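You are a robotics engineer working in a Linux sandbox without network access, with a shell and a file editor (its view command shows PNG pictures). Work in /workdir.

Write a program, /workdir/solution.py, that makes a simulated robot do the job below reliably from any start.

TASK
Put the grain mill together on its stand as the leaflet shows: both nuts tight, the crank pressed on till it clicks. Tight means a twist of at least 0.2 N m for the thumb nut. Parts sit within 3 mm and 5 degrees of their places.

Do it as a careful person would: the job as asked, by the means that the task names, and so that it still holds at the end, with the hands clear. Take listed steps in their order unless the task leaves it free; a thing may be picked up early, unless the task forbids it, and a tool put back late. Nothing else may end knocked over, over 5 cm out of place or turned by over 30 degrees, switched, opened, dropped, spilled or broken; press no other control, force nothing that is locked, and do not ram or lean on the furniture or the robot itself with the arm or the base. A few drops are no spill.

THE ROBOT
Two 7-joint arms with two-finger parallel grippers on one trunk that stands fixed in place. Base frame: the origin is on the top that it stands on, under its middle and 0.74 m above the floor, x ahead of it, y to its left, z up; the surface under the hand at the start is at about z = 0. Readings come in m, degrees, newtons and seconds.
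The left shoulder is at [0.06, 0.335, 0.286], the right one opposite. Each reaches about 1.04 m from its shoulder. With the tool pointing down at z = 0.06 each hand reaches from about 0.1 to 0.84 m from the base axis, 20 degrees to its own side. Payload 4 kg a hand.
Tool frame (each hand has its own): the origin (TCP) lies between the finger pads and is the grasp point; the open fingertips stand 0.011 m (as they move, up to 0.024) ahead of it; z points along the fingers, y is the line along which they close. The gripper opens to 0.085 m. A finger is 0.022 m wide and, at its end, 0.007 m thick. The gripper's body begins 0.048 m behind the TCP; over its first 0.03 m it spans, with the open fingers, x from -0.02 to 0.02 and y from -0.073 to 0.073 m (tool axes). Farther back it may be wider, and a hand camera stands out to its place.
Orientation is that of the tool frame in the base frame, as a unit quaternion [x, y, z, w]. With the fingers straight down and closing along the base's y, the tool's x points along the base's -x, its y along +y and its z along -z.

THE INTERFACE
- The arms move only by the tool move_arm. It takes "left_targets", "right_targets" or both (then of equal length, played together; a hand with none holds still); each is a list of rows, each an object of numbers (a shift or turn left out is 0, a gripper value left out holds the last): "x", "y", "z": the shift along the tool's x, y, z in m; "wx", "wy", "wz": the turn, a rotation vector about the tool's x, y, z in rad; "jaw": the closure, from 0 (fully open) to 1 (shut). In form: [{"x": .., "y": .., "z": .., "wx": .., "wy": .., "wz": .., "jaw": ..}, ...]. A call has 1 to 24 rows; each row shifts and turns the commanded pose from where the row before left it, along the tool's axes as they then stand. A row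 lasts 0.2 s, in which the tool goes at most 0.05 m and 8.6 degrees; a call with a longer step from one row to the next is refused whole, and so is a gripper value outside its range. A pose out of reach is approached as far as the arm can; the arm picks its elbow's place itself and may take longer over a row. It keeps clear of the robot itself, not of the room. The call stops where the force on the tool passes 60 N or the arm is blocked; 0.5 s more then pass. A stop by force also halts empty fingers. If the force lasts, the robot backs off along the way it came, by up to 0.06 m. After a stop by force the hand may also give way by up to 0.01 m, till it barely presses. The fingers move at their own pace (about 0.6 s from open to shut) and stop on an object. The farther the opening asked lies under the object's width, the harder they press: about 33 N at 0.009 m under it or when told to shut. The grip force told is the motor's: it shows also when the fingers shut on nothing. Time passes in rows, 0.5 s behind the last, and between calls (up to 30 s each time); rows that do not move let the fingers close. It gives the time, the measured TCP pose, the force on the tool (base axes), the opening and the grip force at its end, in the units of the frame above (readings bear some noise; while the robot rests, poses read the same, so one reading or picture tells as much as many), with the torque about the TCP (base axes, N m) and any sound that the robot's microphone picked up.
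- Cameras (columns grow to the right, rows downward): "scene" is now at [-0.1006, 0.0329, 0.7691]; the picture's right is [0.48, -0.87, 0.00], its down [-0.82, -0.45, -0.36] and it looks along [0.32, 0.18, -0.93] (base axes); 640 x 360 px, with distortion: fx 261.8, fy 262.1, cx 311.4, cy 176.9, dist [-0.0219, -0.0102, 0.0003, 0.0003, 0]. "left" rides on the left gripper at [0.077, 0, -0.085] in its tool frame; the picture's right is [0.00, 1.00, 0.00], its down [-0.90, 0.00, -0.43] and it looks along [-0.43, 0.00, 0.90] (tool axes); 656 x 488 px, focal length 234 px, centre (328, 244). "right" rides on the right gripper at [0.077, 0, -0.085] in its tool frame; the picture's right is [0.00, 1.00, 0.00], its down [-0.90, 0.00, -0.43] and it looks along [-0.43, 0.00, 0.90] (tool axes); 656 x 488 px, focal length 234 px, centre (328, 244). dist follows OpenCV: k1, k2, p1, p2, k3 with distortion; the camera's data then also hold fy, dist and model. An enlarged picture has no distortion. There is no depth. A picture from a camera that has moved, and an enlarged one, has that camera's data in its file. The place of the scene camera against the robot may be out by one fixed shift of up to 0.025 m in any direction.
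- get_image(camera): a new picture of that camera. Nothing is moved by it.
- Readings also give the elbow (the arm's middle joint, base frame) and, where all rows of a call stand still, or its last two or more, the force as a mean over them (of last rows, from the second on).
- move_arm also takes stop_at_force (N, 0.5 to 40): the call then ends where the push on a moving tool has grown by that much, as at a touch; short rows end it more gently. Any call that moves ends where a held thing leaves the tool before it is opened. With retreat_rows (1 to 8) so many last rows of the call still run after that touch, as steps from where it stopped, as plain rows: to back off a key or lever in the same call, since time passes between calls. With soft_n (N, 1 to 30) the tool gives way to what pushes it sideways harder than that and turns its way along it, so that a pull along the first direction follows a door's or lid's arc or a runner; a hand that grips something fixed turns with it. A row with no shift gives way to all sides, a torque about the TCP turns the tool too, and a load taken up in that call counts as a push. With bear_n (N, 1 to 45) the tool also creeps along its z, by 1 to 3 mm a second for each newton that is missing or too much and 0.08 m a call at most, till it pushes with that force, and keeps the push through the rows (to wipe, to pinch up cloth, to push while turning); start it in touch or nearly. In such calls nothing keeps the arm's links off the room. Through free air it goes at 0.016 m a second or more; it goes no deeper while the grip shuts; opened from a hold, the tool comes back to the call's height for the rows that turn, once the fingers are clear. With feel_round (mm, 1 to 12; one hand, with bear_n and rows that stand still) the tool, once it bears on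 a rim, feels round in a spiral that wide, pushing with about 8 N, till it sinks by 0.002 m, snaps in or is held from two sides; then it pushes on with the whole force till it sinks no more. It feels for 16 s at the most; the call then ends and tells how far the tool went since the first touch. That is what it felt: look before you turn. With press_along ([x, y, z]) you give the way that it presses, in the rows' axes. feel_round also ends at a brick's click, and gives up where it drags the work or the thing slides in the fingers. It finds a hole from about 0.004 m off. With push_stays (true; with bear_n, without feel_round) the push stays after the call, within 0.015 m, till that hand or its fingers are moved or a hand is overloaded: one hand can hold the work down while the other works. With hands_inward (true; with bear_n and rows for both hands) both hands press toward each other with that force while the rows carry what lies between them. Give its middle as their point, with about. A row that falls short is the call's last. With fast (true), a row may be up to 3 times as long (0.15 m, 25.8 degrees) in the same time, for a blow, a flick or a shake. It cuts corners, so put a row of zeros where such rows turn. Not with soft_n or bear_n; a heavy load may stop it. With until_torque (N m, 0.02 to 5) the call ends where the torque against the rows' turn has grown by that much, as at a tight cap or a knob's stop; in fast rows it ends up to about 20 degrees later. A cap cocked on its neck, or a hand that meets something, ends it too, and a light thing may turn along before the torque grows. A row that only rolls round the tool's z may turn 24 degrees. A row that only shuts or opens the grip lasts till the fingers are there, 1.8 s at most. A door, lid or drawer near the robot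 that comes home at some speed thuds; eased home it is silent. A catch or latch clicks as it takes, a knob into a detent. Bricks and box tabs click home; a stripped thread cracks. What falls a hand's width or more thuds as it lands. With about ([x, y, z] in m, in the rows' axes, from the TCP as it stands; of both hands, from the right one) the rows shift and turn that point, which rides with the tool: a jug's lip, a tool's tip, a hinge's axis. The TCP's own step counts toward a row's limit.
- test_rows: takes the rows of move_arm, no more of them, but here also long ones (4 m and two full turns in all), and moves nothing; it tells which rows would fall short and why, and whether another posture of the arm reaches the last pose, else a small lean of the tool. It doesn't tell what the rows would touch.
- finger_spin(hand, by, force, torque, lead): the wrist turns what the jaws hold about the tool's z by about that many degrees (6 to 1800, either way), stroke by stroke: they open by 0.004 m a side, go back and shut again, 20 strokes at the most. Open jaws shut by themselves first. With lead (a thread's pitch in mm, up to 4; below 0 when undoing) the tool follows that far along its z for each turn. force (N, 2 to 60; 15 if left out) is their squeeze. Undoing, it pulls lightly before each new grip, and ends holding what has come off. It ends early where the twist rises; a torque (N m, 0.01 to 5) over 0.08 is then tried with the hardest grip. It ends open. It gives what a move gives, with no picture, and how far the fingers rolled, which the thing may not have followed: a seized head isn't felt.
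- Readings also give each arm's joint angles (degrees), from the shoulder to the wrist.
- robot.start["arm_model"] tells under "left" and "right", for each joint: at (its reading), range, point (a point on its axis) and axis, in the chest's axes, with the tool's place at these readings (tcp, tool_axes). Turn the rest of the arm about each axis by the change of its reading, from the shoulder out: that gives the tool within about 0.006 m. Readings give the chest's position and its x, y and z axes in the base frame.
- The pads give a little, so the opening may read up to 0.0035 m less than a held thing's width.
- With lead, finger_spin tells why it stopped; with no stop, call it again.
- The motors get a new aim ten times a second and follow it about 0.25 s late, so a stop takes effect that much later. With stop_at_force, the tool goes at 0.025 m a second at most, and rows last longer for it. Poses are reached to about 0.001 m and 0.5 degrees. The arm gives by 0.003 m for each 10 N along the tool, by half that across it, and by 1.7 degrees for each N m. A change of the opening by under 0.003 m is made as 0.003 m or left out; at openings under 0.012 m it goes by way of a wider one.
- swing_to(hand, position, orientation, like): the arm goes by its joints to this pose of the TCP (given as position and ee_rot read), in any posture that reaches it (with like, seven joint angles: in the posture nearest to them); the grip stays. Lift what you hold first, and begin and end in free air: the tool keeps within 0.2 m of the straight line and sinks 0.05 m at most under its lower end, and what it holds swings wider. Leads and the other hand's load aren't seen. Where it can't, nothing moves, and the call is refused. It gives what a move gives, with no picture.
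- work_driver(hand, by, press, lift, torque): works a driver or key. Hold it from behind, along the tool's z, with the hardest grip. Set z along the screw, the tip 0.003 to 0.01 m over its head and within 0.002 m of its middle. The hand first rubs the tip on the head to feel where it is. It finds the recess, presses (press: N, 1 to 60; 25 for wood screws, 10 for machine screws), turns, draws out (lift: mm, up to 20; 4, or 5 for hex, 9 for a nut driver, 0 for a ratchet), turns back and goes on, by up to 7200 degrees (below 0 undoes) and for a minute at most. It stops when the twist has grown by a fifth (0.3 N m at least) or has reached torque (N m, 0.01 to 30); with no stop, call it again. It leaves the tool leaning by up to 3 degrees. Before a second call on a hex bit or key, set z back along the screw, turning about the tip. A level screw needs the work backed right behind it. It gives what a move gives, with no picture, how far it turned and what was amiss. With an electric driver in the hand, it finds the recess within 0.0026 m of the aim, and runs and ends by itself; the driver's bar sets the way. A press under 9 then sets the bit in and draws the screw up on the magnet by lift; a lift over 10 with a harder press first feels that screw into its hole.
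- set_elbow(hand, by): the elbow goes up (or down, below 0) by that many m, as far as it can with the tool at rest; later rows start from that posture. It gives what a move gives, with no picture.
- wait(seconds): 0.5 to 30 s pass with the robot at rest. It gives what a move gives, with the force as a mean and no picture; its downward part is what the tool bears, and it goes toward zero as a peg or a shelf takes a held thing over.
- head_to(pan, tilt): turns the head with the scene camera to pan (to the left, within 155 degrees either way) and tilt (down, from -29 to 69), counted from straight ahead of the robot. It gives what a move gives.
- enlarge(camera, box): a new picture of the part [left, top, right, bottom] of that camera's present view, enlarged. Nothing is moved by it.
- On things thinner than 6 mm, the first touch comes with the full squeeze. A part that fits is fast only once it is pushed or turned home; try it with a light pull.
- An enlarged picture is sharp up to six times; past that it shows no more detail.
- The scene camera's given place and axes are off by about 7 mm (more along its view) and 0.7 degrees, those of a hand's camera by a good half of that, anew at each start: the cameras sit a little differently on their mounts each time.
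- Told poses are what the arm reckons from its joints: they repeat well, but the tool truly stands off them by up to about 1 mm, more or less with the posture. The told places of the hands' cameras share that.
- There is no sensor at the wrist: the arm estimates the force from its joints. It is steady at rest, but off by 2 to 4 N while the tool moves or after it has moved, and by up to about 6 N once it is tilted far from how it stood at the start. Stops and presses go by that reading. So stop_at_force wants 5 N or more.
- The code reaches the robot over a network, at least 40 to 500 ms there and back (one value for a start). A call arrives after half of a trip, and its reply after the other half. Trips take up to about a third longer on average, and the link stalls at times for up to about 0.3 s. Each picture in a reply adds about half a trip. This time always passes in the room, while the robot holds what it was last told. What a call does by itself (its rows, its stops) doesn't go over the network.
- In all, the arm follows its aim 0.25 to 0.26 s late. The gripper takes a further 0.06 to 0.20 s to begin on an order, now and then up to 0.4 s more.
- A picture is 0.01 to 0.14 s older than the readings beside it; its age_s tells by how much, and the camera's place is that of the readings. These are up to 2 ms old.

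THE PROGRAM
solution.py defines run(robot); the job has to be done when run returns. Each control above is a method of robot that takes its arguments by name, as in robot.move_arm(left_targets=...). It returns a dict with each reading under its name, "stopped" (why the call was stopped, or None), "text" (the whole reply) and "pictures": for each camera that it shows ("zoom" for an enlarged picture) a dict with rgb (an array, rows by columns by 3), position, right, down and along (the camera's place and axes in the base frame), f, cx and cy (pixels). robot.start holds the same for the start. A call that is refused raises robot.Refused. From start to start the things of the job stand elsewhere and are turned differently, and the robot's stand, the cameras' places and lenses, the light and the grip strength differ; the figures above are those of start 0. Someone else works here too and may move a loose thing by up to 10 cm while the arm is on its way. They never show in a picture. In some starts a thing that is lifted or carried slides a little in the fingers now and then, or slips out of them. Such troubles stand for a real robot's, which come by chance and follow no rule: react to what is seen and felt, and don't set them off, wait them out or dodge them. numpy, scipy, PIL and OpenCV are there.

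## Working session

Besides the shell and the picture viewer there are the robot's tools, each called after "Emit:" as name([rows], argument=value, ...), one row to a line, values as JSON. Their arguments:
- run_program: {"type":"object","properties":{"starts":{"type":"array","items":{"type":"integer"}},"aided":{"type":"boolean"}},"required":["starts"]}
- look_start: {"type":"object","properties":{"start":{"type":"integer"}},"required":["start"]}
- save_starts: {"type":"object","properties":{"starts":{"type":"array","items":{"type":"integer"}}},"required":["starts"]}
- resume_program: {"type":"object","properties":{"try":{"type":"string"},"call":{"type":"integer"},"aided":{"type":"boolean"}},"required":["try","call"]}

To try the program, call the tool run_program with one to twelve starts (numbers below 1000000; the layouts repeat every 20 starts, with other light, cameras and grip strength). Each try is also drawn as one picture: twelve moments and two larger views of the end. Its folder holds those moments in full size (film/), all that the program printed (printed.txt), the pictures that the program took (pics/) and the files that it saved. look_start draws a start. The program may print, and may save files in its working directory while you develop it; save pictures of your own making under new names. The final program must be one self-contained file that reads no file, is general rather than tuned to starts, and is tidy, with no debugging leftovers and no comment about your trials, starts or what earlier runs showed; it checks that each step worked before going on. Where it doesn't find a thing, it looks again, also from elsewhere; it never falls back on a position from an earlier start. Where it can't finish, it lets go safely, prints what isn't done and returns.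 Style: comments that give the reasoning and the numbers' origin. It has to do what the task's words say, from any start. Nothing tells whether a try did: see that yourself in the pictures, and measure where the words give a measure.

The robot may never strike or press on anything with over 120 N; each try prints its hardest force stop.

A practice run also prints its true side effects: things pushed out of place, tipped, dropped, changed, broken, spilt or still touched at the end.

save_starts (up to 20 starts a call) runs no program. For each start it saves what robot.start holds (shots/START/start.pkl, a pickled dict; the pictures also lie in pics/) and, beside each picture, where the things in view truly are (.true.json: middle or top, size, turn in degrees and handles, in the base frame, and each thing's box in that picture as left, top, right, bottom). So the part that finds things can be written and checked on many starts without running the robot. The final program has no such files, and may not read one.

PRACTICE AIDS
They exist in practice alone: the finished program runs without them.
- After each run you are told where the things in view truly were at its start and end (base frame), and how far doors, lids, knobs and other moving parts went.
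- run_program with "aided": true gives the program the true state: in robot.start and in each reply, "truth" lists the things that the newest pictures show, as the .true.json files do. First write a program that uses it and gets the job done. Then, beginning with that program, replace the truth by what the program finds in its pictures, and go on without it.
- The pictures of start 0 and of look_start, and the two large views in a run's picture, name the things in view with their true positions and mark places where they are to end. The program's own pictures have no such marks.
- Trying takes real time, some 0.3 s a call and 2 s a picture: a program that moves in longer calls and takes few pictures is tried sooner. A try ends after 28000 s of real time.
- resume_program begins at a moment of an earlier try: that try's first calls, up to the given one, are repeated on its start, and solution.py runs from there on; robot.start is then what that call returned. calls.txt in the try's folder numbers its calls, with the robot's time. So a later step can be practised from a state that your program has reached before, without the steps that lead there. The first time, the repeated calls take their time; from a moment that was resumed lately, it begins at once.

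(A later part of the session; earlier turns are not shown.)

```bash
cd /workdir; sed -n 340,663p src/70_job.py
```

```text
    def sight_spindle(self, arm, stand):
        """How far the spindle's top lies from over its foot. It leans as far as the play in its bush allows."""
        spindle = self.bench.part("spindle")
        upright, top = stand @ spindle.seat, np.array([[0, 0, SPINDLE.size[2]]])
        view = arm.look(apply(upright, top), 16 * MM)
        others = self.mill(spindle)[1:] + [(arm.grasp.part.shape, arm.T @ arm.grasp.T)]
        leans = [(0, 0)] + [(r * np.cos(a), r * np.sin(a)) for r, n in ((1.5, 6), (3, 12)) for a in np.arange(n) * 2 * np.pi / n]
        T, agreement = max((fit([view], SPINDLE, upright @ turn("x", a) @ turn("y", b), (0.4 * MM, 0.4 * MM, 0, 1, 1, 0), 2 * MM, others, upright)
                            for a, b in leans), key=lambda f: f[1])
        return (apply(T, top) - apply(upright, top))[0] * (1, 1, 0) * (agreement > 0.4)

    def sight_posts(self, arm, stand):
        """How far the tops of the posts that the part goes on lie from where they should."""
        part = arm.grasp.part
        posts = [p for p in POSTS if p.T[1, 3] * part.seat[1, 3] >= 0]
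        view = arm.look(apply(stand, [p.T[:3, 3] + POST_TOP * MM * UP for p in posts]), 14 * MM)
        T, agreement = fit([view], Shape(*posts), stand, (MM, MM, 0, 0, 0, 0), 3 * MM, self.mill()[1:] + [(part.shape, arm.T @ arm.grasp.T)], stand)
        return (T[:3, 3] - stand[:3, 3]) * (agreement > 0.4)

    def lookout(self, arm, seat):
        """The nearest pose over its seat at which the held part doesn't hide the top that it goes on first."""
        grasp, part = arm.grasp, arm.grasp.part
        gate, height = next(iter(part.gates.items()))
        if gate == "fixed":
            return shift(z=height + 10 * MM - seat[2, 3]) @ seat
        top = seat[:3, 3] * (1, 1, 0) + height * UP + circle(10, 0, 0, 0).hull()
        top = np.vstack([top, top - 10 * MM * UP])
        facing = turn("z", attitude(seat @ inv(grasp.T))[0])
        hovers = [shift(*apply(facing, (back * MM, side * MM, (SPINDLE_TOP + 10) * MM - seat[2, 3]))) @ seat
                  for back, side in sorted(itertools.product((0, 18, 24, 30, 38), (0, -28, 28)), key=np.linalg.norm)]

        def shown(T):
            tool = T @ inv(grasp.T)
            return in_sight(top, (tool @ arm.camera)[:3, 3], [(part.shape, T), (fingers(arm.opening), tool)]).mean()

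        return max(hovers, key=shown)

    def line_up(self, arm, seat):
        """Hold the part over its seat and look. Gives the part's poses at its gates, and its seat as seen from there."""
        grasp, part = arm.grasp, arm.grasp.part
        tool = self.lookout(arm, seat) @ inv(grasp.T)
        if arm.aim[2, 3] < tool[2, 3]:
            self.go(arm, shift(z=tool[2, 3] - arm.aim[2, 3]) @ arm.aim, tool, pace=10 * MM)
        elif self.go(arm, shift(z=arm.aim[2, 3] - tool[2, 3]) @ tool, tool, pace=5 * MM, stop_at_force=TOUCH):
            raise Mishap(f"the {part} met something on its way down")
        self.check_seating(arm)
        seen = self.sight_stand(arm)
        seat, gates = seen @ inv(self.bench.stand) @ seat, []
        for gate, height in part.gates.items():
            off = {"spindle": self.sight_spindle, "posts": self.sight_posts}[gate](arm, seen) if gate != "fixed" else np.zeros(3)
            gates.append(shift(*off + (height - part.seat[2, 3]) * UP) @ seat)
        return gates, seat

    def lower(self, arm, gates, seat):
        """Thread the part through its gates and lower it till it touches."""
        grip = inv(arm.grasp.T)
        self.go(arm, shift(z=(arm.aim @ arm.grasp.T)[2, 3] - gates[0][2, 3]) @ gates[0] @ grip, shift(z=4 * MM) @ gates[0] @ grip,
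                exactly=True, pace=10 * MM)
        legs = []
        for gate, after in zip(gates, gates[1:] + [seat]):
            depth = gate[2, 3] - after[2, 3]
            legs.append((shift(z=-min(5 * MM, depth / 2)) @ gate, 2 * MM))
            if depth > 15 * MM:
                legs += [(shift(z=depth / 2) @ after, 5 * MM), (shift(z=4 * MM) @ after, 5 * MM)]
        poses, paces = zip(*legs, (shift(z=-3 * MM) @ seat, 2 * MM))
        self.go(arm, *[T @ grip for T in poses], pace=paces, stop_at_force=TOUCH)

    def thread(self, part, plan):
        """Carry a part over, and lower and press it onto its seat. Gives its pose there."""
        arm = plan.arm
        station = self.carry(arm, plan.places)
        # (force, whether to feel round). A bush sits tight in its bore; any other part that stops short
        # stands on a rim. A part that is down isn't pressed: that would only make the spindle lean.
        snug = part.shape is BUSH
        pushes = [(12, False), (25, False), (35, False), (20, True), (45, False)] if snug else [(12, False), (20, True), (30, False)]
        for attempt in range(3):
            gates, seat = self.line_up(arm, station.T @ inv(plan.grip))
            self.lower(arm, gates, seat)

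            def over(T):
                return (arm.T @ arm.grasp.T)[2, 3] - T[2, 3]

            for force, feel in pushes:
                # The loose spindle would only follow a hand that feels round on its top.
                on_spindle = "spindle" in part.gates and over(gates[0]) > -1.5 * MM
                if over(seat) - part.proud < SEATED or on_spindle and force > 12:
                    break
                self.press(arm, force, **dict(feel_round=2 + attempt) if feel else {})
            if over(seat) - part.proud < SEATED:
                return shift(z=part.proud) @ seat
        raise Mishap(f"the {part} stays {(over(seat) - part.proud) / MM:.0f} mm over its seat")

    def inspect(self, arm, part, T):
        """Whether a part that was let go on the stand shows at a pose. From where the hand is, the spindle
        may hide it, so a doubt is settled from three sides."""
        view = arm.look_at(part.shape, T, 8 * MM)
        seen, agreement = fit([view], part.shape, T, (0.5 * MM, 0.5 * MM, 3 * MM, 1, 1, 1 if part.rests[0].period else 0), 4 * MM, self.mill(part))
        if agreement < 0.2 or seen[2, 3] - T[2, 3] > LOOKS_SEATED:
            seen, agreement = self.examine(part, footing(part.shape, T), [pose(T[:3, :3])])
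        return agreement > 0.2 and np.linalg.norm(apply(seen, part.shape.middle) - apply(T, part.shape.middle)) < LOOKS_SEATED + MM

    def put_on(self, part, plan):
        T = self.thread(part, plan)
        self.let_go(plan.arm)
        if not self.inspect(plan.arm, part, T):
            part.lose(T)
            raise Mishap(f"the {part} doesn't show on its seat")
        return T

    def slide_in(self, part, plan):
        """Set the bin down before its slot, and carry it half in."""
        arm, grasp = plan.arm, plan.arm.grasp
        before, half_in = self.bench.stand @ BEFORE_SLOT, self.bench.stand @ HALF_IN
        self.carry(arm, [Station(s.cost, before @ inv(half_in) @ s.T, s.above, s.posture) for s in plan.places])
        self.check_seating(arm)
        self.go(arm, before @ shift(z=10 * MM) @ inv(grasp.T), pace=10 * MM)
        self.go(arm, before @ shift(z=-3 * MM) @ inv(grasp.T), pace=2 * MM, stop_at_force=TOUCH)
        # Let it settle level on the plate, whatever it did in the fingers.
        self.press(arm, 6)
        arm.jaw(arm.opening + 2 * RELEASE_GAP)
        arm.jaw(0)
        self.check_grip(arm)
        grasp.T = inv(arm.T) @ pose(before[:3, :3], (arm.T @ grasp.T)[:3, 3])
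        self.note_grasp(arm, before[2, 3])
        grip = shift(z=2.5 * MM) @ inv(grasp.T)       # clear of the plate
        self.go(arm, before @ grip, exactly=True)
        if self.go(arm, half_in @ grip, pace=4 * MM, stop_at_force=TOUCH):
            self.go(arm, before @ grip)
            raise Mishap("the bin caught in its slot")
        self.go(arm, shift(z=-3 * MM) @ arm.aim, pace=2 * MM, stop_at_force=TOUCH)
        self.let_go(arm)
        return half_in

    # ---- making parts fast

    def approach(self, part, poses, *openings):
        """Bring an empty hand over the handiest of the tool poses at a part. Gives the arm and that pose."""
        found = self.bench.stations(poses, hand_points(*openings), self.bench.terrain(poses[0][:3, 3], part), CEILING + 0.025)
        ranked = sorted(((s.cost + np.abs(s.posture - arm.posture).max() / 70, arm, s) for arm in found for s in found[arm]), key=lambda r: r[0])
        if not ranked:
            raise Mishap(f"no hand has room at the {part}")
        arm = ranked[0][1]
        station = self.go_over(arm, [s for _, a, s in ranked if a is arm])
        arm.jaw(openings[-1])
        return arm, station.T

    def push_home(self, part):
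        """Push the bin to the end of its slot, with the side of the shut fingers on its knob."""
        seat = self.bench.stand @ part.seat
        home = seat @ shift(BIN.hull[:, 0].min() - PAD * MM, 0, 20 * MM + tip_ahead(0))
        start = home @ shift(x=(inv(seat) @ part.T)[0, 3] - 10 * MM)
        arm, T = self.approach(part, [start @ turn("z", yaw) @ DOWN for yaw in (0, 180)], 0)
        way, home = seat[:3, 0], home @ inv(start) @ T
        arm.move(shift(z=0.06) @ T)
        if arm.move(T, pace=5 * MM, stop_at_force=TOUCH):
            raise Mishap("the hand met something on its way to the bin's knob")
        arm.move(shift(*-8 * MM * way) @ home, pace=4 * MM, stop_at_force=TOUCH) or arm.move(shift(*3 * MM * way) @ home, pace=1.5 * MM, stop_at_force=TOUCH)
        for force in (10, 20, 30):
            self.press(arm, force, way)
            short = (home - arm.T)[:3, 3] @ way
            if short < SEATED:
                break
        part.T = seat @ shift(x=-short)
        arm.move(shift(*-8 * MM * way) @ arm.aim, shift(*0.05 * UP - 8 * MM * way) @ arm.aim)
        if abs(short) > SEATED:
            raise Mishap(f"the bin stands {short / MM:.0f} mm short of its place")
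        part.done = True

    def spin(self, nut, most):
        """Spin a thumb nut down its post by so many degrees, or till it is tight. Gives the degrees
        that the fingers turned and the torque that they ended on."""
        seat = self.bench.stand @ nut.seat
        # The tips keep 8 mm over the bridge: enough pad on the nut, and the links pass over the spindle.
        hold = Hold(25.6, 8)
        arm, T = self.approach(nut, [T @ hold.T for T in nut.rest.alike(seat)], hold.width + 2 * GAP)
        arm.move(shift(z=25 * MM) @ T)
        seen, agreement = fit([arm.look_at(NUT, nut.T, 5 * MM)], NUT, nut.T, (MM, MM, 0, 0, 0, 0), 2 * MM, self.mill(nut))
        place = T[:3, 3] + (seen - seat)[:3, 3] * (1, 1, 0) * (agreement > 0.3)
        turned, torque = 0.0, 0.0
        for _ in range(8):      # a call gives about 2.5 turns
            if arm.move(pose(arm.aim[:3, :3], place), pace=4 * MM, stop_at_force=TOUCH):
                raise Mishap(f"the hand met something on its way to the {nut}")
            reply = arm.read(self.robot.finger_spin(hand=arm.name, by=float(np.clip(most - turned, 60, 1800)), force=15, torque=ASKED, lead=PITCH / MM))
            arm.aim, arm.rested, turned = arm.T, False, turned + reply["fingers rolled"]
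            if reply["stopped"]:
                told = re.search(r"([\d.]+) N m", reply["stopped"])
                torque = float(told[1]) if told else ASKED * ("torque asked for" in reply["stopped"])
            if reply["stopped"] or turned > most - 120:
                break
        arm.move(shift(z=45 * MM) @ arm.aim)
        nut.T = shift(z=max(seat[2, 3] - nut.T[2, 3], -turned / 360 * PITCH)) @ nut.T
        if not self.inspect(arm, nut, seat):
            raise Mishap(f"the {nut} isn't down on the bridge")
        return turned, torque

    def tighten(self, nut):
        """A nut that is tightened alone tips the bridge over the hopper's rim. So the first one stops a
        turn short of the bridge, and then both are tightened by turns till neither gives any more."""
        other = next(p for p in self.bench.parts if p.shape is NUT and p is not nut)
        if not other.mounted:
            self.spin(nut, (nut.T[2, 3] - nut.seat[2, 3] - PITCH) / PITCH * 360)
            return
        was_tight = False
        for one in [nut, other] * 4:
            turned, torque = self.spin(one, 4000)
            tight = torque > 1.2 * TIGHT
            if tight and was_tight and turned < 60:
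                nut.done = other.done = True
                return
            was_tight = tight
        raise Mishap("the nuts don't come tight")

    def tamp(self, part, top, opening, is_home):
        """Press on a part's top (mm over its underside) with the fingertips, harder each time, till
        is_home(its height over the seat). Gives the arm and that height."""
        home = self.bench.stand @ part.seat @ shift(z=top * MM + tip_ahead(opening))
        arm, T = self.approach(part, [home @ turn("z", yaw) @ DOWN for yaw in range(0, 360, 30)], opening)
        arm.move(shift(z=15 * MM) @ T)
        arm.move(shift(z=-3 * MM) @ T, pace=2 * MM, stop_at_force=TOUCH)
        for force in (15, 30, 38, 45):
            self.press(arm, force)
            high = arm.T[2, 3] - T[2, 3]
            if is_home(high):
                break
        arm.move(shift(z=45 * MM) @ T)
        return arm, high

    def press_in(self, bush):
        """A tight bush may have slid up between the pads; the fingertips tell its true height. They
        open enough to pass the spindle."""
        _, high = self.tamp(bush, 18, 15 * MM, lambda high: high < HOME)
        if abs(high) > SEATED:
            bush.mounted = False
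            bush.lose(bush.T)
            raise Mishap(f"the {bush} stands {high / MM:.0f} mm over its seat")
        bush.done = True

    def click_on(self, crank):
        """Press the crank's hub down with the shut fingers till it clicks."""
        def is_home(high):
            return high < SEATED and any(re.search("snap|click", arm.heard) for arm in self.arms)

        seat = self.bench.stand @ crank.seat
        arm, high = self.tamp(crank, 17.5, 0, is_home)
        arm.jaw(FULL_OPENING)
        if not (is_home(high) and self.inspect(arm, crank, seat)):
            raise Mishap("the crank hasn't clicked home")
        crank.T, crank.done = seat, True

    # ---- the steps

    def bring(self, part):
        """Move a part onto the stand, or one step nearer to that."""
        bench = self.bench
        for arm in self.arms:
            if arm.grasp:
                self.put_back(arm)
        for lost in [p for p in bench.parts if p.T is None and (p is part or p.last is not None)]:
            self.search(lost)
        if part.gates and part.is_at(bench.seat(part), LOOKS_SEATED + part.proud):
            part.T, part.mounted = bench.seat(part), True
            return
        if part.shape is BIN and self.set_aside(bench.in_the_lane()):
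            return
        plan, rest = bench.route(part, part.rests[0].alike(bench.stand @ (part.seat if part.gates else HALF_IN)))
        if not plan:
            neighbours = sorted((p for p in bench.loose() if p is not part), key=lambda p: apart(p.T, part.T)[0])
            if not self.set_aside(p for p in neighbours if apart(p.T, part.T)[0] < 0.15):
                raise Mishap(f"no hand has room to take the {part}")
            return
        self.take(part, plan)
        if rest:
            self.set_down(plan.arm, plan.places, plan.grip, rest)
        else:
            for arm in self.arms:
                arm.heard = ""
            part.T = self.put_on(part, plan) if part.gates else self.slide_in(part, plan)
            part.mounted = True

    def mount(self, part):
        make_fast = {BIN: self.push_home, BUSH: self.press_in, NUT: self.tighten, CRANK: self.click_on}.get(part.shape)
        mishaps = []
        for _ in range(20):
            try:
                if not part.mounted:
                    self.bring(part)
                elif make_fast:
                    return make_fast(part)
                else:
                    part.done = True
                    return
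            except (Mishap, self.robot.Refused) as mishap:
                mishaps.append(str(mishap))
                if mishaps.count(str(mishap)) > 4:
                    raise
                print(f"Trying anew: {mishap}.")
        raise Mishap(f"the {part} doesn't go on")

    def finish(self):
        """Let go of whatever is still held, and take the hands away."""
        for arm in self.arms:
            try:
                if arm.grasp:
                    self.put_back(arm)
            except (Mishap, self.robot.Refused):
                if arm.grasp:
                    # With no free spot in reach, it is lowered onto whatever is under it.
                    arm.move(shift(z=-arm.aim[2, 3]) @ arm.aim, pace=4 * MM, stop_at_force=TOUCH)
                    self.let_go(arm)
            self.park(arm)


def run(robot):
    job = Job(robot)
    try:
        job.survey()
        for part in job.bench.parts:
            job.mount(part)
    except (Mishap, robot.Refused) as mishap:
        print(f"Giving up: {mishap}.")
    job.finish()
    undone = [part.name for part in job.bench.parts if not part.done]
    print(f"Not done: {', '.join(undone)}." if undone else "The mill is together.")
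```

```bash
cd /workdir; cat src/55_hand.py src/60_parts.py
```

```text
# ----------------------------------------------------------------------------------------------
# The hand's bulk, and the room for it
# ----------------------------------------------------------------------------------------------

# In the tool frame, in mm, from the robot's description and from pictures of one hand by the other.
PAD = 11.0      # half a finger's width
HAND_BODY = Shape(
    Block((-20, -40, -95), (20, 40, -48)),
    Lathe([(0, -135), (37.5, -135), (37.5, -85), (0, -85)]),
    Lathe([(0, -360), (47, -360), (47, -135), (0, -135)]),
    Block((-58, -18, -119), (-37, 18, -84)),
    Block((37, -21, -116), (64, 21, -100)), Block((64, -21, -116), (93, 21, -85)),      # the camera on its bracket
    Block((37, -45, -160), (76, 45, -141))).surface(4 * MM)


def fingers(opening):
    """Pads, sloping backs, spring links and drivers at an opening."""
    w, t = opening / 2 / MM, tip_ahead(opening) / MM
    return Shape(*[solid for s in (-1, 1) for solid in (
        Block((-PAD, s * w, t - 38), (PAD, s * (w + 7.5), t)),
        *[Block((-7.5, s * w, t - 32), (7.5, s * (w + 11 + up * 0.47), t - up)) for up in (7, 12, 17, 22, 27)],
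        Block((-13.5, s * w, t - 62), (13.5, s * (w + 31), t - 32)),
        Block((-19.5, s * min(w, 12), -55), (19.5, s * (w + 14), t - 38)),
        Block((-13.5, 0, -95), (13.5, s * (62 + w / 4), -50)))])


def fingertips(opening):
    """The edges of the fingertips that their own camera sees well: round the light strip on each
    one's side, and the outline of its pad."""
    w, t = opening / 2 / MM, tip_ahead(opening) / MM
    return Shape(*[solid for s in (-1, 1) for solid in (
        Block((-PAD, s * (w + 1.07), t - 37.5), (PAD, s * (w + 6.3), t - 3.9), rims=lambda x, y, z: x > 10),
        Block((-PAD, s * w, t - 37.5), (PAD, s * (w + 1.07), t), rims=lambda x, y, z: abs(y) < w + 0.1 and (x < -10 or z > t - 1)))])


def hand_points(*openings):
    return np.vstack([HAND_BODY] + [fingers(opening).surface(3 * MM) for opening in openings])


class Hold:
    """A way to take a thing that rests on a level. The hand leans by `tilt`, with its camera up, and
    closes across `width`. The lowest corner of its pads is `low` over the level, and the spot `at`
    lies `aside` from that corner along the tips' edge. All in mm. `cost` ranks the holds of one thing."""

    def __init__(self, width, low, tilt=0, aside=PAD, at=(0, 0), yaw=0, cost=0.0):
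        self.width, self.cost = width * MM, cost + abs(tilt) / 60
        spot = shift(at[0] * MM, at[1] * MM, (low + aside * np.sin(np.radians(tilt))) * MM) @ turn("z", yaw)
        self.frame = shift(z=5 * MM) @ spot       # at the pads; y across them
        self.T = spot @ DOWN @ turn("y", tilt) @ shift((PAD - aside) * MM, 0, -tip_ahead(self.width))


def holds_at(opening, width):
    """Whether the jaws read as they should on a width. The pads give by up to 3.5 mm."""
    return max(width - 4.5 * MM, SHUT) < opening < width + 3.5 * MM


# The robot's own fixed parts: the arms' columns, and the head's mast with its foot and bracket.
ROBOT = Shape(
    *[Lathe([(0, 0), (56, 0), (56, 420), (0, 420)], at=(60, y, 0)) for y in (-335, 335)],
    Lathe([(0, 0), (58, 0), (58, 140), (0, 140)]), Block((-150, -30, 0), (75, 30, 140)), Block((-150, -40, 0), (-30, 40, 800)))


def stamp(height, grid, shape, T):
    """Raise a height map to a shape's top."""
    hull = apply(T, shape.hull)
    (i0, i1), (j0, j1) = grid.cells(np.array([hull.min(0), hull.max(0)]))
    window = np.s_[i0:i1 + 1, j0:j1 + 1]
    height[window] = np.maximum(height[window], heights(shape, T, grid.places[window]))


def grown(height, cells):
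    return cv2.dilate(height, cv2.getStructuringElement(cv2.MORPH_ELLIPSE, (2 * cells + 1,) * 2))


class Terrain:
    """The heights round a place, to the mm. A hand comes and goes straight down and up, so it has a
    free way if all of it ends above them."""
    MARGINS = (0, 1, 2, 4, 7, 11)       # mm

    def __init__(self, place, relief, things):
        self.grid = Grid(place[:2] - 0.33, place[:2] + 0.33, MM)
        height = relief[BENCH.cells(self.grid.places)]
        for shape, T in things:
            stamp(height, self.grid, shape, T)
        # Heights are known better than places, so the margin over things is a quarter of that beside them.
        self.levels = [grown(np.where(height > 0, height + m * MM / 4, 0).astype(np.float32), m) for m in self.MARGINS]

    def clearance(self, poses, points):
        """For each pose the margin (mm) that the points keep; -1 where they would hit something."""
        margins = np.full(len(poses), -1.0)
        for i, T in enumerate(poses):
            at = apply(T, points)
            cells = self.grid.cells(at)
            for margin, level in zip(self.MARGINS, self.levels):
                if np.any(at[:, 2] <= level[cells]):
                    break
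                margins[i] = margin
        return margins


def outline_mask(view, things):
    """The pixels that the (shape, pose) things cover, with a fringe for the error of their poses."""
    mask = np.zeros(view.size[::-1], np.uint8)
    for shape, T in things:
        for solid in shape.solids:
            corners = apply(inv(view.T) @ T @ solid.T, solid.hull())
            if corners[:, 2].max() > 0.02:
                corners[:, 2] = np.maximum(corners[:, 2], 0.02)
                cv2.fillConvexPoly(mask, cv2.convexHull(np.clip(view.pixels(corners), -2e4, 2e4).astype(np.int32)), 1)
    return grown(mask, 5)


def map_relief(views, things):
    """The heights of all that isn't among the known things: leaflets, the wall, other people's work."""
    known = [outline_mask(v, things + v.covers) for v in views]
    bare = np.any([v.from_above(v.paint("bench"), 0, BENCH) > 0.6 for v in views], axis=0)
    under = np.zeros(BENCH.shape, np.float32)
    for shape, T in things:
        stamp(under, BENCH, shape, T)
    ground = cv2.morphologyEx((bare | (grown(under, 3) > 0)).astype(np.uint8), cv2.MORPH_OPEN, np.ones((5, 5)))
    # Where the ground ends at the back stands a leaflet, which leans back by 30 degrees, or the wall.
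    x = BENCH.places[..., 0]
    labels = ndimage.label((ground == 0) & (x > 0.2))[0]
    foot = ndimage.median_filter(np.where(labels == labels[-1, 0], x, 1).min(0), 101, mode="nearest")
    back = np.where(x > np.percentile(foot, 95), 1.0, np.clip((x - foot) * np.tan(np.radians(60)), 0, 0.28))
    # A cell of space is filled if no view sees bench through it and two see some other thing. Rays
    # that end on known things or at the back tell nothing.
    step, open_ground, marks = 15 * MM, (x < foot - 15 * MM) & (x > 0), []
    for v, hidden in zip(views, known):
        rays = v.on_level(np.stack(np.meshgrid(*map(np.arange, v.size)), axis=-1), 0)
        marks.append(np.uint8(255 * np.dstack([v.paint("bench"), (1 - v.paint("bench")) * open_ground[BENCH.cells(rays)]]) * (1 - hidden[..., None])))
    filled = []
    for z in np.arange(0, 0.25, step):
        seen = np.array([v.from_above(mark, z, BENCH) > 0.6 * 255 for v, mark in zip(views, marks)])
        solid = ~seen[..., 0].any(0) & (seen[..., 1].sum(0) >= 2)
        filled.append(cv2.morphologyEx(solid.astype(np.uint8), cv2.MORPH_OPEN, np.ones((2, 2))))
    labels, count = ndimage.label(filled, np.ones((3, 3, 3)))
    # What counts stands on the bench with a foot of 1.5 square cm or more.
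    standing = np.bincount(labels[0][labels[0] > 0], minlength=count + 1) > 36
    for n, layer in enumerate(labels):
        back = np.maximum(back, standing[layer] * step * (n + 1))
    return grown(back.astype(np.float32), 1)


# ----------------------------------------------------------------------------------------------
# The parts: how they rest, how they are held and where they go
# ----------------------------------------------------------------------------------------------

def plain_holds(width, low, **where):
    """Straight down if there is room; else with the pads a little to one side, or leaning."""
    return ([Hold(width, low, **where)] + [Hold(width, low, 0, PAD + s, cost=0.5, **where) for s in (-4, 4)]
            + [Hold(width, low, tilt, 5, cost=0.5, **where) for tilt in (15, 25, 35)])


def past_the_spindle(width, low, aside):
    """The spindle stands higher over a low seat than the palm does over the fingertips, so the hand has
    to lean. From 35 degrees on the backs of the fingers also pass the posts. The plain holds serve to
    bring a part out of a tight corner."""
    return [Hold(width, low, tilt, aside, cost=-tilt / 30) for tilt in (35, 40, 45)] + plain_holds(width, low)


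class Tumble:
    """How a round part is handled once it has fallen over. On its side its axis leans by `side`. It is
    gripped across `width`, at `height` along its axis and `aside` from it, with the fingertips up to
    `depth` past that spot (mm)."""

    def __init__(self, width, height, side=90.0, aside=0.0, depth=8.0, two_sided=False):
        self.width, self.side, self.depth, self.two_sided = width, side, depth * MM, two_sided
        self.spot = np.array([0, aside, height]) * MM

    def rest(self, shape, degrees):
        """The part leaning by so much, with holds that stand it up or lay it on its side. A wall can
        only be pinched from its open end, which rules out the latter."""
        goals = (0,) if self.spot[1] else (0, self.side)
        holds = [hold for goal in goals if abs(degrees - goal) < 120 for hold in self.holds(shape, degrees, goal)]
        return Rest(shape, holds, 0 if degrees == 180 else 360, leaning(shape, degrees))

    def holds(self, shape, now, then):
        """The hand leans one way to take the part and about as much the other way to put it down."""
        before, after = leaning(shape, now), leaning(shape, then)
        spot, turned = apply(before, self.spot), after @ inv(before)
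        for yaw, more in itertools.product((0, 180), (0, 8, 16, 30)):
            # The camera can't dip as far as it can rise, so the larger share goes to the end where it is up.
            tilt = (now - then) / 2 * (1 if yaw == 0 else -1) + more
            axes = (turn("z", yaw) @ DOWN @ turn("y", tilt))[:3, :3]
            # Draw the pads back till their corners clear the bench both times. If the part then slips
            # off their tips, let it be dropped the last few mm.
            for drop in (0, 2.5 * MM, 5 * MM):
                tip = spot + self.depth * axes[:, 2]
                for T, floor in [(np.eye(4), 1.5 * MM), (turned, MM - drop)] * 8:
                    corners = apply(T, [tip + s * PAD * MM * axes[:, 0] for s in (-1, 1)])
                    tip = tip + T[2, :3] * max(0, floor - corners[:, 2].min())
                if (tip - spot) @ axes[:, 2] > 2.5 * MM - drop / 2:
                    yield Hold(self.width, tip[2] / MM - PAD * np.sin(np.radians(tilt)), tilt, at=tip[:2] / MM, yaw=yaw,
                               cost=drop / (5 * MM) + more / 30 + 0.5 * (tilt < -20))
                    break


def leaning(shape, degrees):
    T = turn("y", degrees)
    return shift(z=-apply(T, shape.hull)[:, 2].min()) @ T


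class Part:
    """rests[0] is upright. seat: its pose on the stand. proud: how high over that it stays till it is
    screwed or pressed on. gates: what it is threaded on or into on its way down (the loose spindle, the
    posts or some other fixed thing), each with the height of the part's underside where they meet. In mm."""

    def __init__(self, name, rests, seat=None, tumble=None, proud=0, **gates):
        self.name, self.shape, self.seat, self.tumble, self.proud = name, rests[0].shape, seat, tumble, proud * MM
        self.rests = rests + ([tumble.rest(self.shape, tumble.side)] if tumble else [])
        self.gates = {gate: z * MM for gate, z in gates.items()}
        self.T, self.rest = None, rests[0]
        self.mounted = self.done = False        # on the stand; also screwed, pressed or pushed home
        self.last = None        # where it was when it was lost from sight
        self.not_at = []        # places where a close look didn't show it

    def __str__(self):
        return self.name

    def lose(self, T):
        self.T, self.last = None, apply(T, self.shape.middle)

    def is_at(self, T, reach):
        """Whether it stands at a pose, or at one that looks the same."""
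        return T is not None and any(np.less(apart(self.T, P), (reach, 6)).all() for P in self.rests[0].alike(T))

    def odds(self, score, place, near):
        """A likeness at a place counts less far from where the part is expected, and less each time that
        the place has failed a close look."""
        failed = sum(np.linalg.norm(place[:2] - p[:2]) < 8 * MM for p in self.not_at)
        return score / (1 + (np.linalg.norm(place[:2] - near[:2]) / 0.9) ** 2) * 0.6 ** failed

    def turns(self):
        """The ways in which it may be turned. A short, round part may lean at any angle."""
        if not self.tumble or self.shape is SPINDLE:
            return [turn("z", h) @ rest.T for rest in self.rests for h in range(0, rest.period or 1, 4)]
        return [turn("z", h) @ turn("y", a) for a in range(0, 91 if self.tumble.two_sided else 181, 15)
                for h in np.linspace(0, 360, 1 + int(24 * np.sin(np.radians(a))), endpoint=False)]

    def settle(self, T):
        """Take a measured pose for the part's, made exact where it is near to a rest or a level."""
        middle = apply(T, self.shape.middle)
        if self.tumble:
            axis = T[:3, 2] * (-1 if self.tumble.two_sided and T[2, 2] < 0 else 1)
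            degrees = np.degrees(np.arccos(np.clip(axis[2], -1, 1)))
            degrees = next((a for a in (0, self.tumble.side, 180) if abs(a - degrees) < 6), degrees)
            self.rest, yaw = self.tumble.rest(self.shape, degrees) if degrees else self.rests[0], heading(axis)
        else:
            self.rest = max(self.rests, key=lambda rest: rest.T[2, :3] @ T[2, :3])
            yaw = heading((T @ inv(self.rest.T))[:, 0])
        T = turn("z", yaw) @ self.rest.T
        T = shift(*middle - apply(T, self.shape.middle)) @ T
        low = apply(T, self.shape.hull)[:, 2].min()
        self.T = shift(z=next((z * MM - low for z in (0, PLATE, DECK) if abs(z * MM - low) < 3 * MM), 0)) @ T


def mill_parts():
    """The parts in the leaflet's order. Each seat follows from the sizes of the parts under it."""
    def at(z, y=0.0, yaw=0.0):
        return shift(0, y * MM, z * MM) @ turn("z", yaw)

    both = (0, 180)
    flour_bin = Rest(BIN, [hold for yaw in both for hold in (
        [Hold(60, 26, tilt, at=(-12, 0), yaw=yaw) for tilt in (0, 15, 30)]
        + [Hold(60, 24, tilt, at=(x, 0), yaw=yaw, cost=2) for x in (-26, 4, 26) for tilt in (0, 20, 35)]
        + [Hold(4, 30, tilt, at=(0, y), yaw=yaw, cost=2.5) for y in (-28, 28) for tilt in (0, 20, 35)])], 360)
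    bush, nut = Rest(BUSH, plain_holds(23.6, 9.5)), Rest(NUT, plain_holds(25.6, 5))
    bridge = Rest(BRIDGE, [Hold(26, 1.5, tilt, PAD if tilt == 0 else 4, at=(x, 0), cost=abs(x) / 30)
                           for x in (0, -25, 25) for tilt in (0, 20, 35)], 180)
    # The crank lies on its hub and its knob. A hold on the knob that leans by about 45 degrees leans
    # as much the other way once the crank stands.
    on_its_side = [Rest(CRANK, [Hold(24, 1.5, tilt, 0, at=(72, -5.5 * s), yaw=-90 * s, cost=abs(tilt - 45) / 20) for tilt in (35, 45, 55)]
                        + [Hold(24, 4, tilt, at=(72, -5.5 * s), yaw=yaw) for tilt in (0, 20) for yaw in (-90, 90)]
                        + [Hold(4.7, 6, tilt, at=(40, 16 * s), yaw=yaw, cost=0.3) for tilt in (0, 20) for yaw in both],
                        360, shift(z=11.5 * MM) @ turn("x", 88 * s) @ shift(z=-18.5 * MM)) for s in (-1, 1)]
    bush_over, nut_over = Tumble(23.6, 12.5), Tumble(25.6, 9.3)
    return [
        Part("flour bin", [flour_bin], at(PLATE)),
        Part("lower bush", [bush], at(66), bush_over, fixed=DECK + 1),
        Part("spindle", [Rest(SPINDLE, [Hold(10, 112, tilt) for tilt in (0, 15)])], at(68), Tumble(10, 120, 92), fixed=84),
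        Part("spacer", [Rest(SPACER, past_the_spindle(19.4, 1, 3))], at(89), Tumble(19.4, 4.5, two_sided=True), spindle=SPINDLE_TOP),
        Part("cone burr", [Rest(CONE, past_the_spindle(33.6, 1, 4))], at(98), Tumble(32, 5, 104), spindle=SPINDLE_TOP),
        Part("burr housing", [Rest(HOUSING, past_the_spindle(59.8, 15, 14))], at(DECK), Tumble(59.8, 19, depth=3.5), fixed=80),
        Part("ring burr", [Rest(RING_BURR, past_the_spindle(50.8, 13, 7))], at(100), Tumble(50.8, 12), fixed=112),
        Part("hopper", [Rest(HOPPER, [Hold(3, 39, tilt, PAD if tilt == 0 else 6, at=(0, 42.6), yaw=yaw)
                                      for tilt in (0, 15, 30) for yaw in both])], at(112), Tumble(3, 44, 69, 42.6), fixed=124),
        Part("bridge", [bridge], at(158, yaw=90), spindle=SPINDLE_TOP, posts=POST_TOP),
        Part("left thumb nut", [nut], at(168, POST_Y), nut_over, proud=6, posts=POST_TOP),
        Part("right thumb nut", [nut], at(168, -POST_Y), nut_over, proud=6, posts=POST_TOP),
        Part("upper bush", [bush], at(160), bush_over, spindle=SPINDLE_TOP, fixed=168),
        Part("setting ring", [Rest(SETTING_RING, plain_holds(31.3, 1.5))], at(178), Tumble(31.3, 5, two_sided=True), fixed=SPINDLE_TOP),
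        Part("crank", [Rest(CRANK, [Hold(22, 2, yaw=yaw) for yaw in both], 360)] + on_its_side, at(188, yaw=-90), proud=3, fixed=SPINDLE_TOP),
    ]


# The bin is set down with its back end 5 mm short of its slot; the fingers can carry it half in.
BEFORE_SLOT, HALF_IN = shift(-90 * MM, 0, PLATE * MM), shift(-48 * MM, 0, PLATE * MM)
# The spindle is found by the holder that it stands in, with its foot 14 mm over the bench.
IN_HOLDER = shift(z=14 * MM)
LOADED_HOLDER = Rest(Shape(*HOLDER.solids, Lathe(SPINDLE.solids[0].profile / MM, at=(0, 0, 14))), period=90)
```

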